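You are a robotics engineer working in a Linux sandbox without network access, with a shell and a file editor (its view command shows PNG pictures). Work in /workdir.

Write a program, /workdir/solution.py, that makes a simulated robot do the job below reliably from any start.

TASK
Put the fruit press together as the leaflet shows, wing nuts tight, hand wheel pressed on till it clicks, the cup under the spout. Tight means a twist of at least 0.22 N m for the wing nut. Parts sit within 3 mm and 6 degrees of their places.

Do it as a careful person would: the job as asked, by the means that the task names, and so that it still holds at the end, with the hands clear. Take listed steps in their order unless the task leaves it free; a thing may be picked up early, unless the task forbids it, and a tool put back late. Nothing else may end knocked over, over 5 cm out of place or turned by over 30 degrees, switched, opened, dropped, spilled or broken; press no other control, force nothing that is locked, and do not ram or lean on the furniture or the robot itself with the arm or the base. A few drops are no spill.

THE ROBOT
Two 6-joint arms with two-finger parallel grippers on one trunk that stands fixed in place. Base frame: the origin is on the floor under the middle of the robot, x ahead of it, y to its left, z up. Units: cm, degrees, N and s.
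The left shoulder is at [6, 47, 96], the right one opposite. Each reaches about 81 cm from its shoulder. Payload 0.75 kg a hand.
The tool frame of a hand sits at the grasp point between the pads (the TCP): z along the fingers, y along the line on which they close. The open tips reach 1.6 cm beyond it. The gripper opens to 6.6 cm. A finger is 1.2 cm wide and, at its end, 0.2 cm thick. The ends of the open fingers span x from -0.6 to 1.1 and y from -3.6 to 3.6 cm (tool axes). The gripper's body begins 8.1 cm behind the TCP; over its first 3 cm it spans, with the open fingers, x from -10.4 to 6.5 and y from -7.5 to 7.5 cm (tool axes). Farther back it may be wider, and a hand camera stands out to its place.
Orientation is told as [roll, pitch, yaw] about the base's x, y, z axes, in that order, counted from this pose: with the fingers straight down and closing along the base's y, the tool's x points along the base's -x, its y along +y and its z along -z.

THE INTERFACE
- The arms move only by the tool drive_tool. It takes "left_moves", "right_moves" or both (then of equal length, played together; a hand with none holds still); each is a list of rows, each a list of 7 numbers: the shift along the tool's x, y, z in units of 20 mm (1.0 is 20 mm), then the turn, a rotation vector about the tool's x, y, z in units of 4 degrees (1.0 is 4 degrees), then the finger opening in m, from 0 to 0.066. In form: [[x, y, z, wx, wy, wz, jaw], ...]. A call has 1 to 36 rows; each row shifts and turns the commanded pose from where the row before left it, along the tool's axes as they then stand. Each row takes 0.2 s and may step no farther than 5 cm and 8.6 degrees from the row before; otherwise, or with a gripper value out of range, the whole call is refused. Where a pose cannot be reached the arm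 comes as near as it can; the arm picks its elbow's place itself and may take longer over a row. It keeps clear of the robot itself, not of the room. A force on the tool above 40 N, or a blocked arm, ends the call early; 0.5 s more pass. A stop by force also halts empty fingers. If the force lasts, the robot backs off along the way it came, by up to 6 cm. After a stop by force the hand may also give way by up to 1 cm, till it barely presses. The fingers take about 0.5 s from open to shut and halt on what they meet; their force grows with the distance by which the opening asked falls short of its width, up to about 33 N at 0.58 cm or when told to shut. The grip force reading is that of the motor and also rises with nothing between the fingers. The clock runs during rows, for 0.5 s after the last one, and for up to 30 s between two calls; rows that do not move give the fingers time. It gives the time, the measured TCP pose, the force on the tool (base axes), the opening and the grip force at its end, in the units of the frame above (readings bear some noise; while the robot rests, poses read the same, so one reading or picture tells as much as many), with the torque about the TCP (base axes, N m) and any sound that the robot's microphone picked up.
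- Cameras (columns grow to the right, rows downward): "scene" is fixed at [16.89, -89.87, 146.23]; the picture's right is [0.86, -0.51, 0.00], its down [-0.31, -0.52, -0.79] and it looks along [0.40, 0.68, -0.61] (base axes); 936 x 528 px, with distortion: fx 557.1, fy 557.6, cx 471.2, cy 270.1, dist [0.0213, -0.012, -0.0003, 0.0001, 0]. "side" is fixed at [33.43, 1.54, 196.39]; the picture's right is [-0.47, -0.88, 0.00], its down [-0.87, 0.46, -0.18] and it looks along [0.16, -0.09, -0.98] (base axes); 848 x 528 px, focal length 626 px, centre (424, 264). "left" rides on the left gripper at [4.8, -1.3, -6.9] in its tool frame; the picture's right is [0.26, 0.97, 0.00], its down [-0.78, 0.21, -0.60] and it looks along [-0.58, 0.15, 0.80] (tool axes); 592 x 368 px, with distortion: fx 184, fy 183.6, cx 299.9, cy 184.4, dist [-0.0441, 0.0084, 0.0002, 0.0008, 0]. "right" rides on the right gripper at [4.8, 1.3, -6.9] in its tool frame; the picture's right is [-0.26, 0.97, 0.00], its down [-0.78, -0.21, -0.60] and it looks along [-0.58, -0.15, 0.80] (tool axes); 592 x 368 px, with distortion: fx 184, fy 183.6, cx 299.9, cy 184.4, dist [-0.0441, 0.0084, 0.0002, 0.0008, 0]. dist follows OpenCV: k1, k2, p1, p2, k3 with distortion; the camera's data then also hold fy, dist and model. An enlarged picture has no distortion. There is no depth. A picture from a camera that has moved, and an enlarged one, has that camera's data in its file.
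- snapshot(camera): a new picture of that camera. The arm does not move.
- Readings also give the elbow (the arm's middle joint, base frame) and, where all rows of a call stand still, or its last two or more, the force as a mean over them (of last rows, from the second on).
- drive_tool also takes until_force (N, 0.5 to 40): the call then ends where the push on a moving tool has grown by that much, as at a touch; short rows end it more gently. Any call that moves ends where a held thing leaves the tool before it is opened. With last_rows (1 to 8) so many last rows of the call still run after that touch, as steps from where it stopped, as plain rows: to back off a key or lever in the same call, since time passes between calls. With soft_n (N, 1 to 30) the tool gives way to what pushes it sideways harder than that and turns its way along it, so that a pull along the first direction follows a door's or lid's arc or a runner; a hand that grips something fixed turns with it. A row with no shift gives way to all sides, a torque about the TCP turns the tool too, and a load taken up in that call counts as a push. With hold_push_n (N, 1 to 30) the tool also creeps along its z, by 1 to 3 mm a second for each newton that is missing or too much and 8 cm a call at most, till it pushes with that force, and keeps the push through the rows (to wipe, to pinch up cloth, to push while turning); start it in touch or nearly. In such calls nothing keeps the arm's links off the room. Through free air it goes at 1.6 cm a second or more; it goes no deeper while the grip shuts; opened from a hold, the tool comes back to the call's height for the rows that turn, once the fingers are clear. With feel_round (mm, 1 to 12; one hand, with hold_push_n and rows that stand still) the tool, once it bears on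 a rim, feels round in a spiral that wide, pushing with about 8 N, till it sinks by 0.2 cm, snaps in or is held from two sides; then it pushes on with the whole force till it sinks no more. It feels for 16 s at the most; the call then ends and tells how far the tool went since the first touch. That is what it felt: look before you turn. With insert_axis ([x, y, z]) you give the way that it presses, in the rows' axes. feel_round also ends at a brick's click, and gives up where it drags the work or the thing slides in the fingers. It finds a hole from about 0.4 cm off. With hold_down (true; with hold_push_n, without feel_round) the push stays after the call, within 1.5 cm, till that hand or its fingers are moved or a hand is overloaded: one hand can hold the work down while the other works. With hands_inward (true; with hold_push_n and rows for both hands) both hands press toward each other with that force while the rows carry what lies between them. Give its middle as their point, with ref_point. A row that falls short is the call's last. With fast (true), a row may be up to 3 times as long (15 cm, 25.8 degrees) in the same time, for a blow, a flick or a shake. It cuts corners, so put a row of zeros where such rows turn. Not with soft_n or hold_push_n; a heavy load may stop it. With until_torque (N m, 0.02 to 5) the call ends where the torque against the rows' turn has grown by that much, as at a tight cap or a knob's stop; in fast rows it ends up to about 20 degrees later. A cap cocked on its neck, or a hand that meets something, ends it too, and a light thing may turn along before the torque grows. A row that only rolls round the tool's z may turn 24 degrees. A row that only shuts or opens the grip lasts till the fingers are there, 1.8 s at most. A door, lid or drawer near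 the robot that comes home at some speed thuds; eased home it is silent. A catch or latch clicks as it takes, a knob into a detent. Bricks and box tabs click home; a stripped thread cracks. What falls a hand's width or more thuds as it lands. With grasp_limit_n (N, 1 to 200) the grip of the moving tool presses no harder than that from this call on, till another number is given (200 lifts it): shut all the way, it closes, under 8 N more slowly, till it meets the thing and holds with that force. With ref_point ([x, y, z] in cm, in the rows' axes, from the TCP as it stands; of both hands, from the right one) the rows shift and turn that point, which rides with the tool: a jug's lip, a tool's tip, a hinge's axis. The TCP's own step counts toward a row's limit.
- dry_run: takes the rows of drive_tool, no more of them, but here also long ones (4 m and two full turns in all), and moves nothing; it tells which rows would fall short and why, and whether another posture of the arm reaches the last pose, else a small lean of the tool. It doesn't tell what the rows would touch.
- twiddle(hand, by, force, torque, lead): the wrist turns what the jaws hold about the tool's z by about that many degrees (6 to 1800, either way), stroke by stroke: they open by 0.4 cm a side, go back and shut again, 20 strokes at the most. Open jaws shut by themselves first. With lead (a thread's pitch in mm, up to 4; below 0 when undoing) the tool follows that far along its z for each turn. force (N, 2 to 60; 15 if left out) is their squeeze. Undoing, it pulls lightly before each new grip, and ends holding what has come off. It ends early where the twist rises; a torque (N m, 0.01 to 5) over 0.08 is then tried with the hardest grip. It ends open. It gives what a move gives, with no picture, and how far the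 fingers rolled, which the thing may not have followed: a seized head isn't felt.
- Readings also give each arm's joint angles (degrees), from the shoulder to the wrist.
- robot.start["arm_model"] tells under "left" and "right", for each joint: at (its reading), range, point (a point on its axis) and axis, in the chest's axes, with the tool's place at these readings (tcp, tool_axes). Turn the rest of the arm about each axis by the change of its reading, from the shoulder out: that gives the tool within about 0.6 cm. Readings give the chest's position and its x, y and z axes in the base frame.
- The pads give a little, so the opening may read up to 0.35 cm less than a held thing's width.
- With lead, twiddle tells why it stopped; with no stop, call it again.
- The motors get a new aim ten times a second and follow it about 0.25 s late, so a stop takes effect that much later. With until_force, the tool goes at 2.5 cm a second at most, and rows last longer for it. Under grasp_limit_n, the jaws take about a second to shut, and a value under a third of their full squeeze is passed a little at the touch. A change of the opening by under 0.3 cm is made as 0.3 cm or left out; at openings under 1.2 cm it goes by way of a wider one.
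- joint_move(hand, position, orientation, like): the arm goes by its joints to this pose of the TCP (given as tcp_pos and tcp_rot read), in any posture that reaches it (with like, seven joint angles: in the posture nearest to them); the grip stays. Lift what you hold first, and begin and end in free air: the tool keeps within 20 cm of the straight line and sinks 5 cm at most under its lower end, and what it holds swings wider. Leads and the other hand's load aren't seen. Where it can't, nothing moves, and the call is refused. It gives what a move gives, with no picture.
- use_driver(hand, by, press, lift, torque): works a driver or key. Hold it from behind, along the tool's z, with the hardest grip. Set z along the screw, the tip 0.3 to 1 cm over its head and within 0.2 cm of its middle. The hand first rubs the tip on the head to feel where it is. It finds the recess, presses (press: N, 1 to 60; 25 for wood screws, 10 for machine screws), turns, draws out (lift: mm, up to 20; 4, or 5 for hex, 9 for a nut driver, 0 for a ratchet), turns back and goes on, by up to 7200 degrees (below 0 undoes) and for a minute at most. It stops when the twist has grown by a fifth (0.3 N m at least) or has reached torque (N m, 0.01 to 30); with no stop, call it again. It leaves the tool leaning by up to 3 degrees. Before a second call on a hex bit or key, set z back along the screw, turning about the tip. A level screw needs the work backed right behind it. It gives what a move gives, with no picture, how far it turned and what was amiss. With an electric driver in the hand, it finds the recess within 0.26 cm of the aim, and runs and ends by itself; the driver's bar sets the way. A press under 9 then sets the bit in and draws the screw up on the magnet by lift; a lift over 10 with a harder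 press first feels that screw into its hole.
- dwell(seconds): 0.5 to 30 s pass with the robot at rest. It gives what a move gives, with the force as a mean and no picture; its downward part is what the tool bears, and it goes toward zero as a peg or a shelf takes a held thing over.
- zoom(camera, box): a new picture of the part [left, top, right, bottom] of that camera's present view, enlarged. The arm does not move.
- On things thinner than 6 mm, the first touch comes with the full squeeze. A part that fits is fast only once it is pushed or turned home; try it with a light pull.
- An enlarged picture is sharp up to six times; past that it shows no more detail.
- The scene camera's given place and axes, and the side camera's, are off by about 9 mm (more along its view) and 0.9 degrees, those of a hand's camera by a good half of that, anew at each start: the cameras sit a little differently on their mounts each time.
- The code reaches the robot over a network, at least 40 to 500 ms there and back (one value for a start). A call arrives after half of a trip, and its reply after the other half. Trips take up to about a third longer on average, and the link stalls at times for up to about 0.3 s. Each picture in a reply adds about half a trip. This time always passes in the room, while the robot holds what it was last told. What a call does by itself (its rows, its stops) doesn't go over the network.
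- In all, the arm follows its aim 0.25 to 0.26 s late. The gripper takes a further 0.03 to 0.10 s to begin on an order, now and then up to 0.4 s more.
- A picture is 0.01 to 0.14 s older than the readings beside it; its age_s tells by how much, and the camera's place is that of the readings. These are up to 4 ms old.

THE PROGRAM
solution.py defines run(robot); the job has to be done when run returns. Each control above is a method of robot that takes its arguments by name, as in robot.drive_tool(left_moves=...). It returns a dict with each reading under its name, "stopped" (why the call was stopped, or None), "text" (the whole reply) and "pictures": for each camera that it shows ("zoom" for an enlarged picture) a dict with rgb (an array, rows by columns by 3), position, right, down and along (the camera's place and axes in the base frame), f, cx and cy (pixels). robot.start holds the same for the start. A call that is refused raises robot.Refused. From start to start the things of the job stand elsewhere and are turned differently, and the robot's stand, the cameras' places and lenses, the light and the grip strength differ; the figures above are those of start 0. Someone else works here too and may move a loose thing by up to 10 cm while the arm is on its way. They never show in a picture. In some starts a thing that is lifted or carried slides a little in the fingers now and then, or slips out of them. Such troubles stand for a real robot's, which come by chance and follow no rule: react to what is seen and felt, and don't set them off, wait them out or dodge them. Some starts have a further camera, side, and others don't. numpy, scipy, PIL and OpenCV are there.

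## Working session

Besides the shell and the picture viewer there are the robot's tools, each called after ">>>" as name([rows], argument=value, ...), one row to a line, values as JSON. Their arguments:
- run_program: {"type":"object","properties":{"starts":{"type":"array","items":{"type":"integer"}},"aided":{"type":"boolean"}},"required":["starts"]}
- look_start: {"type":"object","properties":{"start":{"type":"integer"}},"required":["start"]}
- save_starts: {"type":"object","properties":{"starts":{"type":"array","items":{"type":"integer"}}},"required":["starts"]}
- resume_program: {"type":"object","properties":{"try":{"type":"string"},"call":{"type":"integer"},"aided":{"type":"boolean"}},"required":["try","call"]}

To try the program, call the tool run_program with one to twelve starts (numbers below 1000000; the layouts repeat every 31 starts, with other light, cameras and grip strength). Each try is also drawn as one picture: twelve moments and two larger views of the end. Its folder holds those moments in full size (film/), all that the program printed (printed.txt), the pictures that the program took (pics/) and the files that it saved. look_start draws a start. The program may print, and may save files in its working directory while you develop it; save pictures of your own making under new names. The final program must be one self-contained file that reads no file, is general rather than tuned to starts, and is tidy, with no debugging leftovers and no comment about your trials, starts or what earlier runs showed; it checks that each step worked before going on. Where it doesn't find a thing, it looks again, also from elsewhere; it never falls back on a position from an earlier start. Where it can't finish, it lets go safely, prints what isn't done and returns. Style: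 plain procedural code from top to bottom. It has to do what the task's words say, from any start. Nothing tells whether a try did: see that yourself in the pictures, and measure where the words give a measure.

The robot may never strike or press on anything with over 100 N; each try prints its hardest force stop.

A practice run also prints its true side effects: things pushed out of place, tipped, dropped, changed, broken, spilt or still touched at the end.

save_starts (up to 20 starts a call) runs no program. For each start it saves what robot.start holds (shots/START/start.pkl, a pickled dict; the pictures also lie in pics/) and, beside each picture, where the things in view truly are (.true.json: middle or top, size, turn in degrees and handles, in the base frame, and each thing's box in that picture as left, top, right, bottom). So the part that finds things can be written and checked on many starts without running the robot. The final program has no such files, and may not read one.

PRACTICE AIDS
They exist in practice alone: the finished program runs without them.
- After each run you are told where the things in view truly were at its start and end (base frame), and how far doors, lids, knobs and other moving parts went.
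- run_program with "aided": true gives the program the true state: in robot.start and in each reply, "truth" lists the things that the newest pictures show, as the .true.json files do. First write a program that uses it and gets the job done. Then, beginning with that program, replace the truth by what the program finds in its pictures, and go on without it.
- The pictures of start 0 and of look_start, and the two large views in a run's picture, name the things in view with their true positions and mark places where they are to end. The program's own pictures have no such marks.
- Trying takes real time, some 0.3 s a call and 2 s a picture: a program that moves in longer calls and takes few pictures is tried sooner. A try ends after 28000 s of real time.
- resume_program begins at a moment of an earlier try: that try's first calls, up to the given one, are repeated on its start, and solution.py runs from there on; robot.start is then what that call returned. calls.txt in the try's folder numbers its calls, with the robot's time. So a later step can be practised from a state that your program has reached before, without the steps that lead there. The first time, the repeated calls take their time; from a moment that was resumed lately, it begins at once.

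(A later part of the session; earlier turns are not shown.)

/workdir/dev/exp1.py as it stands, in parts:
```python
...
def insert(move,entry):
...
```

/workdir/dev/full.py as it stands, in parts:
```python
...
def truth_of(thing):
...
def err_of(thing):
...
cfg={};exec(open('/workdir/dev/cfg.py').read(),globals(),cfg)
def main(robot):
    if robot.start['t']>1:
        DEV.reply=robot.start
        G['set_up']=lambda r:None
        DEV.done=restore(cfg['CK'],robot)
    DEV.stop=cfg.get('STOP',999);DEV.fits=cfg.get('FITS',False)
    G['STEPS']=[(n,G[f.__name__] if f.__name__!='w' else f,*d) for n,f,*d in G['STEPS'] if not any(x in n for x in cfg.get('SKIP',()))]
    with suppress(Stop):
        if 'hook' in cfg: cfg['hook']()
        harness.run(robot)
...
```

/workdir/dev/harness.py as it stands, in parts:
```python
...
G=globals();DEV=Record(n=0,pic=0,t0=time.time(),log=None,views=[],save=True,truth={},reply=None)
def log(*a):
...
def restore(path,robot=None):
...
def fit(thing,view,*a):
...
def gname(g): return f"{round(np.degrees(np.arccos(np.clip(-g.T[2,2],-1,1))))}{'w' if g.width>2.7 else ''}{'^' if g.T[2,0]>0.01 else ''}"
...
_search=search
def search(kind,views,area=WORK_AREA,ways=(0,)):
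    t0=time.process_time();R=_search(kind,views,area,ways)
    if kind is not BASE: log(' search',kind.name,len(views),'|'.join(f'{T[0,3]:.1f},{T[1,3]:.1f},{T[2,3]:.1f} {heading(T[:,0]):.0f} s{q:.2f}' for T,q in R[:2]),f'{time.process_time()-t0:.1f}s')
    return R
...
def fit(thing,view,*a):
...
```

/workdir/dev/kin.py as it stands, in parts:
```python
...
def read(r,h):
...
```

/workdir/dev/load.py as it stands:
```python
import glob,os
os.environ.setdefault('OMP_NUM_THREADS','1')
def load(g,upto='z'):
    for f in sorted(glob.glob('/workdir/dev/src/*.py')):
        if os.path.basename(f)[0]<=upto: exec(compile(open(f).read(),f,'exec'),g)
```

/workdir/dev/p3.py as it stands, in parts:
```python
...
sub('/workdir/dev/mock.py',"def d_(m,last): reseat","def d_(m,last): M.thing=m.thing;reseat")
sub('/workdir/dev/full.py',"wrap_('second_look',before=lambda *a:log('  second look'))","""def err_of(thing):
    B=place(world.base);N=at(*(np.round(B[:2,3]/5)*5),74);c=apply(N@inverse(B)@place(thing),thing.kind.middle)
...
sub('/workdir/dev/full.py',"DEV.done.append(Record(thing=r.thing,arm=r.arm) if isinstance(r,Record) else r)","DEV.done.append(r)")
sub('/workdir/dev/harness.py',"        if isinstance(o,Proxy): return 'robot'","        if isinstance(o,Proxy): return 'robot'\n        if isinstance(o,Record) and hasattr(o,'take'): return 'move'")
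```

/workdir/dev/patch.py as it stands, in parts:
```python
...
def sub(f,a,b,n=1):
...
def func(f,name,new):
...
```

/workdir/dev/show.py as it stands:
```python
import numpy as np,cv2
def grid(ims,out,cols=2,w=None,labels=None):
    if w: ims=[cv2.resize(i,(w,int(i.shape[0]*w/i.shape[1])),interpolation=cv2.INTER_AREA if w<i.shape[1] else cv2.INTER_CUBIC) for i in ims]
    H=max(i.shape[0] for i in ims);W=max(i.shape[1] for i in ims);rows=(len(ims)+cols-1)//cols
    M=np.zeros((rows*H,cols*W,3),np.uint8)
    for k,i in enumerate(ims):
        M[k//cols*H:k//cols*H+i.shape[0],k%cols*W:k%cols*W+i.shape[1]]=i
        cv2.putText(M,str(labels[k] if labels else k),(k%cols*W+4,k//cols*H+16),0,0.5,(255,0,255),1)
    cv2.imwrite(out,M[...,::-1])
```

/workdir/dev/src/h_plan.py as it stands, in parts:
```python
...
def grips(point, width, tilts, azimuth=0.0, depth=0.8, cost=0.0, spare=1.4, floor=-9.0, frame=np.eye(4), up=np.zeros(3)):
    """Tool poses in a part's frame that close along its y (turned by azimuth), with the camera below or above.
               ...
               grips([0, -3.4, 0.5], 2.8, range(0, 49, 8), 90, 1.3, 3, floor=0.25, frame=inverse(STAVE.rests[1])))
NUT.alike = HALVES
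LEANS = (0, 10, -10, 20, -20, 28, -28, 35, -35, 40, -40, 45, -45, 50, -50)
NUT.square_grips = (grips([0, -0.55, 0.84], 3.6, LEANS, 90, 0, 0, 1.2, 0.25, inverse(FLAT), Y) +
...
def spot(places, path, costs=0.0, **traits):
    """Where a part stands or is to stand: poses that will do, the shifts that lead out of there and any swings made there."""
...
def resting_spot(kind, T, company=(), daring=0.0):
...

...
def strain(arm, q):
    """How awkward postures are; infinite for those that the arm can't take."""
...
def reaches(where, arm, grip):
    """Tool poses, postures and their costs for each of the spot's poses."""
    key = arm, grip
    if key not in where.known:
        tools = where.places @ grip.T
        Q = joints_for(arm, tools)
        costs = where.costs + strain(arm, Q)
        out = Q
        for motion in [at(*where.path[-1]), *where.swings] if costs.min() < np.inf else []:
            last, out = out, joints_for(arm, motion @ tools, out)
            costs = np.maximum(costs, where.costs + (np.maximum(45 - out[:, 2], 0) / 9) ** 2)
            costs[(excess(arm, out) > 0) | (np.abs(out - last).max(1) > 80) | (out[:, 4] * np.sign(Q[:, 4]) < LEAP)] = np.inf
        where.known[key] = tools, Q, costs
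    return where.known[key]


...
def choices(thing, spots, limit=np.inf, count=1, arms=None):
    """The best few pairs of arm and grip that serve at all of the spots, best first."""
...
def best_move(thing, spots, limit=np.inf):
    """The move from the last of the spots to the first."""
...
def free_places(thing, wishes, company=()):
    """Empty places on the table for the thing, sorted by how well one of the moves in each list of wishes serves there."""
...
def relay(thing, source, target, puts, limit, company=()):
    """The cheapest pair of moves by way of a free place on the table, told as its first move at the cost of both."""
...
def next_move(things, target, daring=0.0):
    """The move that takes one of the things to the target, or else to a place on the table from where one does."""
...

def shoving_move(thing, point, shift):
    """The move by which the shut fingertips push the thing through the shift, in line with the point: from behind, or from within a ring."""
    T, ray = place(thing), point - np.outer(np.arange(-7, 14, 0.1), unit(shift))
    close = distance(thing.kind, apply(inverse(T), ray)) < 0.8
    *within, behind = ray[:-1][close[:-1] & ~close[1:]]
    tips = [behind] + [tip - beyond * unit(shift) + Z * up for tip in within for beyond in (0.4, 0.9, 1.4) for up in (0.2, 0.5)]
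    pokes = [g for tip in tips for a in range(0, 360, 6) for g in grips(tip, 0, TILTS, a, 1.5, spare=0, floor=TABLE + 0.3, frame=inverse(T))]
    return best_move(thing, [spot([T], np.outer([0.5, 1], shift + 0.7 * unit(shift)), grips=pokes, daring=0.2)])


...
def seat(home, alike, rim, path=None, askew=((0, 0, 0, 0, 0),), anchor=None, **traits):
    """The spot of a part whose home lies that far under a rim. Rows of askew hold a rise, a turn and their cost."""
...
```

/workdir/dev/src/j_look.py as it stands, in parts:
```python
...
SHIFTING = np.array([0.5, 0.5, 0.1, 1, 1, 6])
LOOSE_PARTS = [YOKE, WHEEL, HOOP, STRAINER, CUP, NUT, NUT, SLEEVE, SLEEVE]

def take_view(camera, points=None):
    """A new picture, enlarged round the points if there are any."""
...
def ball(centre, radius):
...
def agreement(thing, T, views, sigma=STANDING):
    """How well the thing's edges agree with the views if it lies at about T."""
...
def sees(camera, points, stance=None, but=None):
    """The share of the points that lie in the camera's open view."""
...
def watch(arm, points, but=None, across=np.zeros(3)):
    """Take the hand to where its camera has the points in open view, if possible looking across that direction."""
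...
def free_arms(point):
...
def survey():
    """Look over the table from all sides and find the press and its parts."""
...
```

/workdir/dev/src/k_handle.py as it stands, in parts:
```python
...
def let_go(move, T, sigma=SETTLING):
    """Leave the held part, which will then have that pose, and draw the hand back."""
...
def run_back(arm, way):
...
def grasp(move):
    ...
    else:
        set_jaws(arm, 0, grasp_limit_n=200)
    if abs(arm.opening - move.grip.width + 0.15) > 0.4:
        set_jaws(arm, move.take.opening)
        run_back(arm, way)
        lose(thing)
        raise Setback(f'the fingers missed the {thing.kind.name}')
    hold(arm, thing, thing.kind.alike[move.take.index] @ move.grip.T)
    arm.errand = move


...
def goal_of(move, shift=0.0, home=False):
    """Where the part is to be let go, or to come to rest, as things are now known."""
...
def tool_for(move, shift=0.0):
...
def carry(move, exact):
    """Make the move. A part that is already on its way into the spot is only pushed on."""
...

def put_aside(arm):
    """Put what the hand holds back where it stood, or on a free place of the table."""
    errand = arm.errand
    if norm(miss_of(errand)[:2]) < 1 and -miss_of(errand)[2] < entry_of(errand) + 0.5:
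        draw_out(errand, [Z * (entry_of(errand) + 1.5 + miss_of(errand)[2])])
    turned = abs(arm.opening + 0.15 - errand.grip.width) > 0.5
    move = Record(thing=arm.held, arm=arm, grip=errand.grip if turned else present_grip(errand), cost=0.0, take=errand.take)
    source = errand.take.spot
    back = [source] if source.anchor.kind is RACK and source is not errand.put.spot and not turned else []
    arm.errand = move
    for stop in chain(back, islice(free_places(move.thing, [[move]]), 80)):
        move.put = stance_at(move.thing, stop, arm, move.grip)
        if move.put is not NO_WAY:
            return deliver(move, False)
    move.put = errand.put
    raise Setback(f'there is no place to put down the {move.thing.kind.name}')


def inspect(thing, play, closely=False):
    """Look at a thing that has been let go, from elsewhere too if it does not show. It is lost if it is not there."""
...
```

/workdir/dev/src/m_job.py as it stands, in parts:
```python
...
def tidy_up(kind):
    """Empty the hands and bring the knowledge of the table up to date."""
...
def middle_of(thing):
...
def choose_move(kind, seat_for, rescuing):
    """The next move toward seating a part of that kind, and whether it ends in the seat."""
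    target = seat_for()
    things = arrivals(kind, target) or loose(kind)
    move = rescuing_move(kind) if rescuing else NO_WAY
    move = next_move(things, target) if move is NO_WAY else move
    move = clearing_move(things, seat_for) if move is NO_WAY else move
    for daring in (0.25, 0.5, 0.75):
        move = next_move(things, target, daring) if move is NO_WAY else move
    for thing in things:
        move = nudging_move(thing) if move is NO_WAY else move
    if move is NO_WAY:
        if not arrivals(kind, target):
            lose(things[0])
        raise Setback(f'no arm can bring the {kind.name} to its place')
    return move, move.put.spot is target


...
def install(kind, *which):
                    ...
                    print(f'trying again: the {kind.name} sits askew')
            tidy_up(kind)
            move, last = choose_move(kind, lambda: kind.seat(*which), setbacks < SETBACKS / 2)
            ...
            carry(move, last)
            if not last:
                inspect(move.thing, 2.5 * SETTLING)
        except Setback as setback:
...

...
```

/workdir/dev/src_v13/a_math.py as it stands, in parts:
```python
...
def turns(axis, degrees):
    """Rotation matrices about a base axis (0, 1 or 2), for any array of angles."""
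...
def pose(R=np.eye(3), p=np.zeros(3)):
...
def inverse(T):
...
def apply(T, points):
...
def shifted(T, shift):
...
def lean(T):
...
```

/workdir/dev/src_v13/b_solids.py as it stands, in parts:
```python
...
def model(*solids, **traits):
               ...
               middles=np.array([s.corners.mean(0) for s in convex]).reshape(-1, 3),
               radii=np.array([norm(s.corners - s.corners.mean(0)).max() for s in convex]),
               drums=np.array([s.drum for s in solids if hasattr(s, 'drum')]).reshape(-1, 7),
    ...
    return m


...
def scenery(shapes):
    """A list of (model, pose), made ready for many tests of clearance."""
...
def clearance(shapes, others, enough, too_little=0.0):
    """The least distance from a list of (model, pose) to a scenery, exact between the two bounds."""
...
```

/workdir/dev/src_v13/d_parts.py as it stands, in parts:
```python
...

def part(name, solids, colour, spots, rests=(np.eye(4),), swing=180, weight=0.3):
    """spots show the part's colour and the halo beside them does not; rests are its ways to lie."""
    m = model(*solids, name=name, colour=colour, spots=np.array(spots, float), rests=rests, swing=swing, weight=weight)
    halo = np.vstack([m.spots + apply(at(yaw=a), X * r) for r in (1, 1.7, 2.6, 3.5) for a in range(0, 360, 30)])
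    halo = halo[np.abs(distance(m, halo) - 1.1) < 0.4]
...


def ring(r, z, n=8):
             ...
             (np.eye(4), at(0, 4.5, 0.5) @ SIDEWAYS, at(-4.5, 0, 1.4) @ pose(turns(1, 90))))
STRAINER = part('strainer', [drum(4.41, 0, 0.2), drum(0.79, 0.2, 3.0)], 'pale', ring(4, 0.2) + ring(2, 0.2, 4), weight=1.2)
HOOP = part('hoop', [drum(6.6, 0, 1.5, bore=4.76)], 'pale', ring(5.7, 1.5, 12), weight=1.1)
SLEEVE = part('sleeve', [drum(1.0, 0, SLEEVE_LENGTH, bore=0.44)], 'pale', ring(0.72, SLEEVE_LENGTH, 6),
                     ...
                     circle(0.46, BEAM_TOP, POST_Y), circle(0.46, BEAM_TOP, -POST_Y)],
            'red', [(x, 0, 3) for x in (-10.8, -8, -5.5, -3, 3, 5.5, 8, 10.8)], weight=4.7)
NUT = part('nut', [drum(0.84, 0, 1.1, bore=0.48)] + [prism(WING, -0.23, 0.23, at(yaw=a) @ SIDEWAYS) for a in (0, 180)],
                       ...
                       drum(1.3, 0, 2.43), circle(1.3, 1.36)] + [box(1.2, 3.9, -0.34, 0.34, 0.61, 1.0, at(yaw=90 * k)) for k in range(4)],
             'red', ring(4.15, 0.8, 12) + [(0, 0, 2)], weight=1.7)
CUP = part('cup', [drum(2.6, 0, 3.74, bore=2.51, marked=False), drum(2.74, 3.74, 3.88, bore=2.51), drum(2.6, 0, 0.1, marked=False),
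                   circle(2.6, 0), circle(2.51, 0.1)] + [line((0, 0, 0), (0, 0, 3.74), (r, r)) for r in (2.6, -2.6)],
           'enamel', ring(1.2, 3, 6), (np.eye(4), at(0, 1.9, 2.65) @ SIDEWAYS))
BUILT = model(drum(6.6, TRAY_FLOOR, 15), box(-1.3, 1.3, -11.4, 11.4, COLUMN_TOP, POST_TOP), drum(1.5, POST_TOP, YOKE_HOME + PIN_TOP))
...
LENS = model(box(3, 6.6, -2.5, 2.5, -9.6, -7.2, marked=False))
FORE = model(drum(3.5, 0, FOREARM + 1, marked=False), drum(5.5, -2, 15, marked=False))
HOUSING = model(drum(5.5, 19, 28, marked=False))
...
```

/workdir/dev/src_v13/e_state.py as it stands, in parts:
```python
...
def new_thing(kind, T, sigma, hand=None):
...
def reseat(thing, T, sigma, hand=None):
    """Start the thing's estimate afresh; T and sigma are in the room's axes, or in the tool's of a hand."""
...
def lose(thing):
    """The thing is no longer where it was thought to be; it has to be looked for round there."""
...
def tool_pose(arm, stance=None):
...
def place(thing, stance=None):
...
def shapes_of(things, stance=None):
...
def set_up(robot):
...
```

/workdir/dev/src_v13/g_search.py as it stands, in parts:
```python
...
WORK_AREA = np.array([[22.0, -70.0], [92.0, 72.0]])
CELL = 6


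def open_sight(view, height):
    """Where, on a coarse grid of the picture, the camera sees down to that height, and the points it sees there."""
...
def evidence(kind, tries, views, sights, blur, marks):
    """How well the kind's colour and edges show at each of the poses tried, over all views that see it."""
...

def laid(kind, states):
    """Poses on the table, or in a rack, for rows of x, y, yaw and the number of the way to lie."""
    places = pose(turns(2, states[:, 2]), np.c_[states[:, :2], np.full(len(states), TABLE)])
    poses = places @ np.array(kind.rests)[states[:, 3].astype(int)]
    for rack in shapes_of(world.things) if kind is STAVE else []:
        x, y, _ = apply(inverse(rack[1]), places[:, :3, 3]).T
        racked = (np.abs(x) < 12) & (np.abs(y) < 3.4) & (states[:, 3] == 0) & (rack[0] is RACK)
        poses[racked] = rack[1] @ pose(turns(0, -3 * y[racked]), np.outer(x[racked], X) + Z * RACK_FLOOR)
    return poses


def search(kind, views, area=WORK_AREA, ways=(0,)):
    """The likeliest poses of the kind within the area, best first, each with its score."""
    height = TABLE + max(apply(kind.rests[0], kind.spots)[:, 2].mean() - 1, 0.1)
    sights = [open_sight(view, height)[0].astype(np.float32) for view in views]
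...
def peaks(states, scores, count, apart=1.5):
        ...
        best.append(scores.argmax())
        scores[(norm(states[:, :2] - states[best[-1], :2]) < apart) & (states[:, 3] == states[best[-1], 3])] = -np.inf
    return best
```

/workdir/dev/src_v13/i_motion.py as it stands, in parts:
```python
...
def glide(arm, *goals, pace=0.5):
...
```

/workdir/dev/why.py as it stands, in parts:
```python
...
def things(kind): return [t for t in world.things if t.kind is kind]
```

```bash
cd /workdir/dev; cat > p35.py <<'EOF'
from patch import *
# ways to lie
sub('b_', "               radii=np.array(", "               corners=np.array([corner for s in convex for corner in s.corners]),\n               radii=np.array(")
sub('d_', '''def part(name, solids, colour, spots, rests=(np.eye(4),), swing=180, weight=0.3):
    """spots show the part's colour and the halo beside them does not; rests are its ways to lie."""
    m = model(*solids, name=name, colour=colour, spots=np.array(spots, float), rests=rests, swing=swing, weight=weight)
''', '''def dropped(kind, R):
    """Poses of the part turned by R, with its middle over the origin and its lowest point at height zero."""
    return pose(R, -(R @ kind.middle) * [1, 1, 0] - Z * (R[..., 2, :] @ kind.skin.T).min(-1, keepdims=True))


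def part(name, solids, colour, spots, rests=(np.eye(4),), falls=(), swing=180, weight=0.3):
    """spots show the part's colour and the halo beside them does not; rests are its ways to lie, and the turns in falls lead to more."""
    m = model(*solids, name=name, colour=colour, spots=np.array(spots, float), swing=swing, weight=weight, righting=None)
    m.rests = [*rests, *[dropped(m, rot(turn)) for turn in falls]]
''')
sub('d_', "ring(2, 0.2, 4), weight=1.2)", "ring(2, 0.2, 4), falls=[142 * X], weight=1.2)")
sub('d_', "ring(5.7, 1.5, 12), weight=1.1)", "ring(5.7, 1.5, 12), falls=[180 * X], weight=1.1)")
sub('d_', "8, 10.8)], weight=4.7)", "8, 10.8)], falls=[(111, 10, 0), (111, -10, 0)], weight=4.7)")
sub('d_', "[(0, 0, 2)], weight=1.7)", "[(0, 0, 2)], falls=[180 * X], weight=1.7)")
sub('d_', "ring(1.2, 3, 6), (np.eye(4), at(0, 1.9, 2.65) @ SIDEWAYS))", "ring(1.2, 3, 6), falls=[180 * X, 88 * X])")
sub('d_', "FORE = model(", "HAND_CORNERS = np.vstack([PALM.corners, MOUNT.corners, LENS.corners])\nFORE = model(")
# propped search
func('g_', 'laid', '''
def laid(kind, states):
    """Poses on the table, propped up or in a rack, for rows of x, y, yaw, pitch, roll, rise and the number of the way to lie."""
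    _, _, yaw, pitch, roll, rise, way = states.T
    places = pose(turns(0, roll) @ turns(1, pitch) @ turns(2, yaw), np.c_[states[:, :2], np.full(len(states), TABLE)])
    poses = places @ np.array(kind.rests)[way.astype(int)]
    if rise.any():
        poses[:, 2, 3] = TABLE + np.abs(rise) - (poses[:, 2, :3] @ kind.skin.T).min(1)
    for rack in shapes_of(world.things) if kind is STAVE else []:
        x, y, _ = apply(inverse(rack[1]), places[:, :3, 3]).T
        racked = (np.abs(x) < 12) & (np.abs(y) < 3.4) & (way == 0) & (rack[0] is RACK)
        poses[racked] = rack[1] @ pose(turns(0, -3 * y[racked]), np.outer(x[racked], X) + Z * RACK_FLOOR)
    return poses
''')
func('g_', 'search', '''
def search(kind, views, area=WORK_AREA, ways=(0,), propped=False):
    """The likeliest poses of the kind within the area, best first, each with its score."""
    height = TABLE + max(apply(kind.rests[0], kind.spots)[:, 2].mean() - 1, 0.1)
    sights = [open_sight(view, height)[0].astype(np.float32) for view in views]
    n, askew = int(np.clip(np.prod(area[1] - area[0]) * 2, 4000, 20000)), np.array([12, 12, 0.4]) * propped
    states = np.c_[world.random.uniform(*area, (n, 2)), world.random.uniform(-kind.swing, kind.swing, n),
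                   world.random.normal(size=(n, 3)) * askew, world.random.choice(ways, n)]
    scores = evidence(kind, laid(kind, states), views, sights, 0.7, 0)
    for keep, blur, turn in np.repeat(REFINING, 1 + propped, 0):
        states = np.repeat(states[peaks(states, scores, keep)], 50 + 50 * propped, 0)
        change = world.random.normal(size=(len(states), 6)) * [blur, blur, turn * kind.swing * min(4 / kind.radius, 1) ** 0.5, *askew * blur]
        change *= world.random.uniform(0, 1.3, (len(states), 1))
        change[::50] = 0
        states[:, :6] += change
        scores = evidence(kind, laid(kind, states), views, sights, blur, 100 if kind.radius < 10 else 250)
    best = peaks(states, scores, 3, 3.5)
    return list(zip(laid(kind, states[best]), scores[best]))
''')
sub('g_', "(states[:, 3] == states[best[-1], 3])", "(states[:, -1] == states[best[-1], -1])")
sub('g_', "CELL = 6\n", "REFINING = [(40, 1.0, 1), (24, 0.7, 0.4), (16, 0.5, 0.15), (10, 0.3, 0.08), (6, 0.15, 0.04), (6, 0.1, 0.02)]\nCELL = 6\n")
func('j_', 'find', '''
def best_guess(kind, views, rough, ways, others):
    """How a part near the rough pose lies, on the table or propped on the others: its pose, score and standard deviations."""
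    area = apply(rough, kind.middle)[:2] + [[-3, -3], [3, 3]]
    guesses = [(*search(kind, views, area, [way])[0], FLAT_ON_TABLE) for way in ways]
    if len(ways) == 1:
        return guesses[0]
    for way in ways if clearance([(kind, rough)], others, 1.5) < 1.5 else []:
        T, score = search(kind, views, area, [way], True)[0]
        guesses += [(T, score - 0.2, PROPPED)] if abs(clearance([(kind, T)], others, 0.5, -0.5)) < 0.5 else []
    trial = new_thing(kind, rough, STANDING)
    return max(guesses, key=lambda guess: guess[1] + 3 * agreement(trial, guess[0], views, guess[2]))


def find(thing, views, area=WORK_AREA, ways=(0,)):
    """Search the views for the thing and look closer at what may be it. If it is there, it joins the world's things."""
    kind, wary, others = thing.kind, len(ways) > 1, scenery(shapes_of(world.things))
    for T, score in search(kind, views, area, ways):
        if score < 0.35:
            break
        frame, spots = ball(apply(T, kind.middle), kind.radius + 2.5), apply(T, kind.spots)
        if not any(sees(camera, spots) > 0.7 for camera in world.cameras if camera.hand or not wary):
            any(watch(arm, spots) for arm in free_arms(T[:3, 3]))
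        shares = [sees(camera, spots) for camera in world.cameras]
        close = [take_view(camera, frame) for camera, share in zip(world.cameras, shares) if share > min(0.7, max(shares) - 0.1) > 0.25]
        if not close:
            continue
        T, score, sigma = best_guess(thing, close, T, ways, others)
        before = world.x, world.P.copy()
        reseat(thing, T, sigma)
        world.things.append(thing)
        verdicts = [fit(thing, view, (0.6 if view.camera.hand else 0.5) if wary and not kind.righting else 0.42) for view in close]
        if score > 0.55 and verdicts.count(True) >= max(verdicts.count(False), 1) and clearance(shapes_of([thing]), others, 0, -0.33) > -0.33:
            return True
        world.things.pop()
        world.x, world.P = before
    return False
''')
sub('j_', '''def best_guess(kind, views, rough, ways, others):
    """How a part near the rough pose lies, on the table or propped on the others: its pose, score and standard deviations."""
    area =''', '''def best_guess(thing, views, rough, ways, others):
    """How the thing lies near the rough pose, on the table or propped on the others: its pose, score and standard deviations."""
    kind = thing.kind
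    area =''')
sub('j_', '''    trial = new_thing(kind, rough, STANDING)
    return max(guesses, key=lambda guess: guess[1] + 3 * agreement(trial,''', '''    return max(guesses, key=lambda guess: guess[1] + 3 * agreement(thing,''')
sub('j_', "LOOSE_PARTS =", "FLAT_ON_TABLE, PROPPED = [0.45, 0.45, 0.02, 0.1, 0.1, 8], [0.45, 0.45, 0.3, 4, 4, 8]\nLOOSE_PARTS =")
# righting
sub('h_', '''NUT.alike = HALVES
''', '''STRAINER.righting = grips([0, 0.1, 3.7], 0.2, range(-30, 31, 15), spare=2, frame=SIDEWAYS)
HOOP.righting = grips([0, 5.68, 0.7], 1.84, (-56, -48, -40, 40, 48, 56), depth=1.05, floor=0.35, frame=inverse(HOOP.rests[1]))
WHEEL.righting = [g for a in range(15, 90, 15) for g in grips([0, 0, 1.9], 2.6, TILTS[3:8], a, 1.0, spare=2, frame=inverse(WHEEL.rests[1]))]
CUP.righting = [g for rest in CUP.rests[:2] for g in grips([0, 0, 2.2], 5.2, TILTS[2:9], depth=0.9, frame=inverse(rest))]
YOKE.righting = YOKE.grips
NUT.alike = HALVES
''')
sub('h_', '''        costs = where.costs + strain(arm, Q)
''', '''        costs = where.costs + np.where(tools[:, 2, 3] + (tools[:, 2, :3] @ HAND_CORNERS.T).min(1) > TABLE - 1, strain(arm, Q), np.inf)
''')
sub('h_', '''def shoving_move(''', '''def righting_move(thing, target):
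    """A move that sets an overturned part down tipped so far toward upright that it falls onto its foot when let go."""
    kind, source, best = thing.kind, resting_spot(thing.kind, place(thing), daring=0.25), NO_WAY
    yaw, tip, spin = [g.ravel() for g in np.meshgrid(range(0, 360, 20), (0, 15, 30, 40, 48, 56, 64), range(0, 360, 15))]
    tipped = dropped(kind, turns(2, yaw) @ turns(0, tip) @ turns(2, spin))
    takes = [move.grip for arm in world.arms for move in choices(thing, [spot(source.places, source.path, grips=kind.righting, daring=0.25)], count=12, arms=[arm])]
    for stop in islice(free_places(thing, [choices(thing, [target], count=5)]), 12) if takes else []:
        over = spot(shifted(tipped, stop.homes[0][:3, 3] + Z * 0.3), [Z * 1.5, Z * 3], (tip / 18) ** 2, grips=takes, finish=tip_over)
        best = min(best, best_move(thing, [over, source], best.cost), key=lambda move: move.cost)
    return best


def shoving_move(''')
sub('k_', '''def put_aside(arm):''', '''def tip_over(move):
    """Stand the held part on its edge, and draw the hand out from under it."""
    glide(move.arm, tool_for(move))
    let_go(move, goal_of(move))
    lose(move.thing)
    run_back(move.arm, -6 * tool_pose(move.arm)[:3, 2])


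def put_aside(arm):''')
sub('k_', '''    arm.errand = move
    for stop in chain(back,''', '''    back += [errand.put.spot] if errand.put.spot.finish is tip_over else []
    arm.errand = move
    for stop in chain(back,''')
sub('m_', '''    move = next_move(things, target) if move is NO_WAY else move
''', '''    move = righting_move(things[0], target) if move is NO_WAY and kind.righting and lean(place(things[0])) > 60 else move
    move = next_move(things, target) if move is NO_WAY else move
''')
sub('m_', "            if not last:\n", "            if not last and move.thing in world.things:\n")
EOF
python p35.py; python - <<'EOF'
import re
s=open('/workdir/dev/harness.py').read()
s=s.replace("def search(kind,views,area=WORK_AREA,ways=(0,)):\n    t0=time.process_time();R=_search(kind,views,area,ways)","def search(kind,views,area=WORK_AREA,ways=(0,),propped=False):\n    t0=time.process_time();R=_search(kind,views,area,ways,propped)")
open('/workdir/dev/harness.py','w').write(s)
EOF
cat > t_r.py <<'EOF'
from why import *
import time
DEV.log=open('/dev/null','w')
restore('/workdir/runs/060_start1019/ck_48.pkl')
for kind,way,p in ((WHEEL,1,(42,-25)),(HOOP,1,(65,-27)),(STRAINER,1,(40,34)),(CUP,1,(38,-22)),(CUP,2,(38,-22)),(YOKE,1,(62,35))):
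    t=things(kind)[0];T0=place(t)
    for yaw in (0,100,200):
        reseat(t,at(*p,TABLE,yaw)@kind.rests[way],STANDING);t0=time.time()
        m=righting_move(t,kind.seat())
        if m is NO_WAY: print(kind.name,way,yaw,'none',round(time.time()-t0));continue
        P=m.put.spot.places[m.put.index];print(kind.name,way,yaw,m.arm.name,gname(m.grip),round(m.cost,1),'tip',round(lean(P)),P[:3,3],'tool',(P@m.grip.T)[:3,2],round(time.time()-t0))
    reseat(t,T0,STANDING)
EOF
timeout 550 python t_r.py
```

```text
wheel 1 0 right 122^ 19.2 tip 64 [ 37.52 -29.16  78.06] tool [ 0.55 -0.65 -0.53] 4
wheel 1 100 right 130 17.7 tip 64 [ 37.27 -26.55  78.06] tool [ 0.68  0.62 -0.38] 6
wheel 1 200 right 130 15.4 tip 64 [ 37.27 -26.55  78.06] tool [ 0.68  0.62 -0.38] 5
hoop 1 0 right 140 12.9 tip 56 [ 39.82 -22.48  79.77] tool [ 0.36  0.93 -0.03] 3
hoop 1 100 right 140 12.7 tip 56 [ 39.82 -22.48  79.77] tool [ 0.36  0.93 -0.03] 4
hoop 1 200 right 140 12.6 tip 56 [ 39.82 -22.48  79.77] tool [ 0.36  0.93 -0.03] 3
strainer 1 0 left 90 3.6 tip 30 [41.74 10.58 76.5 ] tool [ 0.74 -0.47 -0.48] 2
strainer 1 100 left 90 3.6 tip 30 [41.57 10.38 76.5 ] tool [ 0.6  -0.64 -0.48] 2
strainer 1 200 left 90 3.4 tip 30 [41.57 10.38 76.5 ] tool [ 0.6  -0.64 -0.48] 2
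cup 1 0 right 130w 15.2 tip 64 [ 37.1  -23.34  76.64] tool [ 0.59  0.7  -0.41] 2
cup 1 100 right 130w 15.0 tip 64 [ 37.1  -23.34  76.64] tool [ 0.59  0.7  -0.41] 2
cup 1 200 right 130w 15.1 tip 64 [ 37.1  -23.34  76.64] tool [ 0.59  0.7  -0.41] 2
cup 2 0 right 33w^ 1.8 tip 0 [ 62.22 -44.    74.3 ] tool [ 0.05 -0.54 -0.84] 2
cup 2 100 right 74w 2.6 tip 15 [ 39.72 -42.09  74.97] tool [ 0.84  0.15 -0.52] 2
cup 2 200 right 50w 1.4 tip 0 [ 40.22 -42.    74.3 ] tool [ 0.76  0.07 -0.64] 2
yoke 1 0 left 90^ 5.7 tip 15 [35.03  7.31 75.46] tool [ 0.68  0.69 -0.25] 2
yoke 1 100 none 0
yoke 1 200 left 74 2.8 tip 0 [42.22 10.   74.3 ] tool [ 0.68 -0.68 -0.28] 2
```

```bash
cd /workdir/dev; rm -rf /tmp/scen; mkdir /tmp/scen; cat > scen.py <<'EOF'
# scenario tests: overturned and propped parts
def th(kind): return [t for t in world.things if t.kind is kind and not t.seated][0]
def flip(kind,tips=(0,15,30,40,48,56,64),rise=0.3):
    thing=th(kind);source=resting_spot(kind,place(thing));best=NO_WAY
    yaw,tip,spin=[g.ravel() for g in np.meshgrid(range(0,360,20),tips,range(0,360,15))]
    tipped=dropped(kind,turns(2,yaw)@turns(0,180-tip)@turns(2,spin))
    takes=[m.grip for arm in world.arms for m in choices(thing,[source],count=60,arms=[arm])]
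    for stop in islice(free_places(thing,[choices(thing,[kind.seat()],count=5)]),6):
        over=spot(shifted(tipped,stop.homes[0][:3,3]+Z*rise),[Z*1.5,Z*3],(tip/12)**2,grips=takes,finish=tip_over)
        best=min(best,best_move(thing,[over,source],best.cost),key=lambda m:m.cost)
    log('MOVE flip',kind.name,best.cost,best is not NO_WAY and lean(best.put.spot.places[best.put.index]))
    try: carry(best,False)
    except Setback as e: log('SAY flip',e)
    recover(thing)
def drop(kind,way,places):
    thing=th(kind);source=resting_spot(kind,place(thing));best=NO_WAY
    for T in places:
        over=spot([T@at(yaw=a)@kind.rests[way]@S for a in (0,180) for S in kind.alike],[Z*1.5,Z*3],finish=tip_over)
        best=min(best,best_move(thing,[over,source],best.cost),key=lambda m:m.cost)
    log('MOVE drop',kind.name,best.cost)
    if best is NO_WAY: return
    try: carry(best,False)
    except Setback as e: log('SAY drop',e)
    recover(thing,True)
def recover(thing,lift=False):
    kind=thing.kind
    for _ in range(4):
        try:
            tidy_up(kind)
            if thing not in world.things: log('SAY not found');return
            T=place(thing);log('MOVE state',kind.name,middle_of(thing),f'lean {lean(T):.0f}',truth_of(thing),err_of(thing))
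            if kind.righting and lean(T)>60:
                m=righting_move(thing,kind.seat());log('MOVE righting',m.cost,m is not NO_WAY and (gname(m.grip),round(lean(m.put.spot.places[m.put.index]))))
                if m is NO_WAY: return
                carry(m,False)
            elif lift:
                m=relay(thing,resting_spot(kind,T),kind.seat(*([5] if kind is STAVE else [])),choices(thing,[kind.seat(*([5] if kind is STAVE else []))],count=5),np.inf);log('MOVE aside',m.cost)
                if m is NO_WAY: return
                carry(m,False);inspect(thing,2.5*SETTLING);log('MOVE done',truth_of(thing));return
            else: log('MOVE done');return
        except Setback as e: log('SAY recover',e)
def by_rack(dx,dy,z,yaw=0):
    return [place(r)@at(sx*dx,sy*dy,z,yaw) for r in world.things if r.kind is RACK for sx in (1,-1) for sy in (1,-1)]
def by_foot(dx,dy,z,yaw=0):
    return [place(world.base)@at(dx,sy*dy,z,yaw) for sy in (1,-1)]
SC=[lambda:flip(WHEEL),lambda:flip(HOOP),lambda:flip(STRAINER,(15,30,40,48,56,64),1.0),lambda:flip(CUP,(0,15,30,40,48),1.0),lambda:flip(YOKE,(64,70,78,86),1.0),
    lambda:(drop(HOOP,0,by_rack(16.5,2,3.2)),drop(CUP,0,by_rack(9,4.3,1.6))),
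    lambda:(drop(WHEEL,0,by_rack(15.3,0,3.0)),drop(STRAINER,0,by_rack(5,5.6,2.0))),
    lambda:(drop(NUT,0,by_rack(9,3.0,1.6)),drop(STAVE,1,by_rack(14.6,0,3.2,90))),
    lambda:(flip(WHEEL),flip(HOOP))]
def scenario():
    for k in range(len(SC)):
        try: os.mkdir(f'/tmp/scen/{k}')
        except OSError: continue
        log('MOVE scenario',k);set_up(PROXY[0]);survey();SC[k]();raise Stop
EOF
python - <<'EOF'
s=open('/workdir/dev/full.py').read()
if 'PROXY' not in s:
    s=s.replace("def main(robot):\n","PROXY=[]\ndef main(robot):\n    PROXY.append(robot)\n")
    open('/workdir/dev/full.py','w').write(s)
EOF
cat > cfg.py <<'EOF'
def hook():
    exec(open('/workdir/dev/scen.py').read(),globals());scenario()
EOF
grep -n "G=globals\|from harness" full.py harness.py
```

```text
full.py:3:from harness import *
harness.py:6:G=globals();DEV=Record(n=0,pic=0,t0=time.time(),log=None,views=[],save=True,truth={},reply=None)
```

```bash
cd /workdir/dev; cat > cfg.py <<'EOF'
def hook():
    G.update(truth_of=truth_of,err_of=err_of,Stop=Stop,PROXY=PROXY)
    exec(open('/workdir/dev/scen.py').read(),G);G['scenario']()
EOF
python - <<'EOF'
import os
os.chdir('/tmp')
import sys;sys.path.insert(0,'/workdir/dev')
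import full
full.G.update(truth_of=1,err_of=1,Stop=1,PROXY=1)
exec(open('/workdir/dev/scen.py').read(),full.G);print('ok')
EOF
```

```text
ok
```

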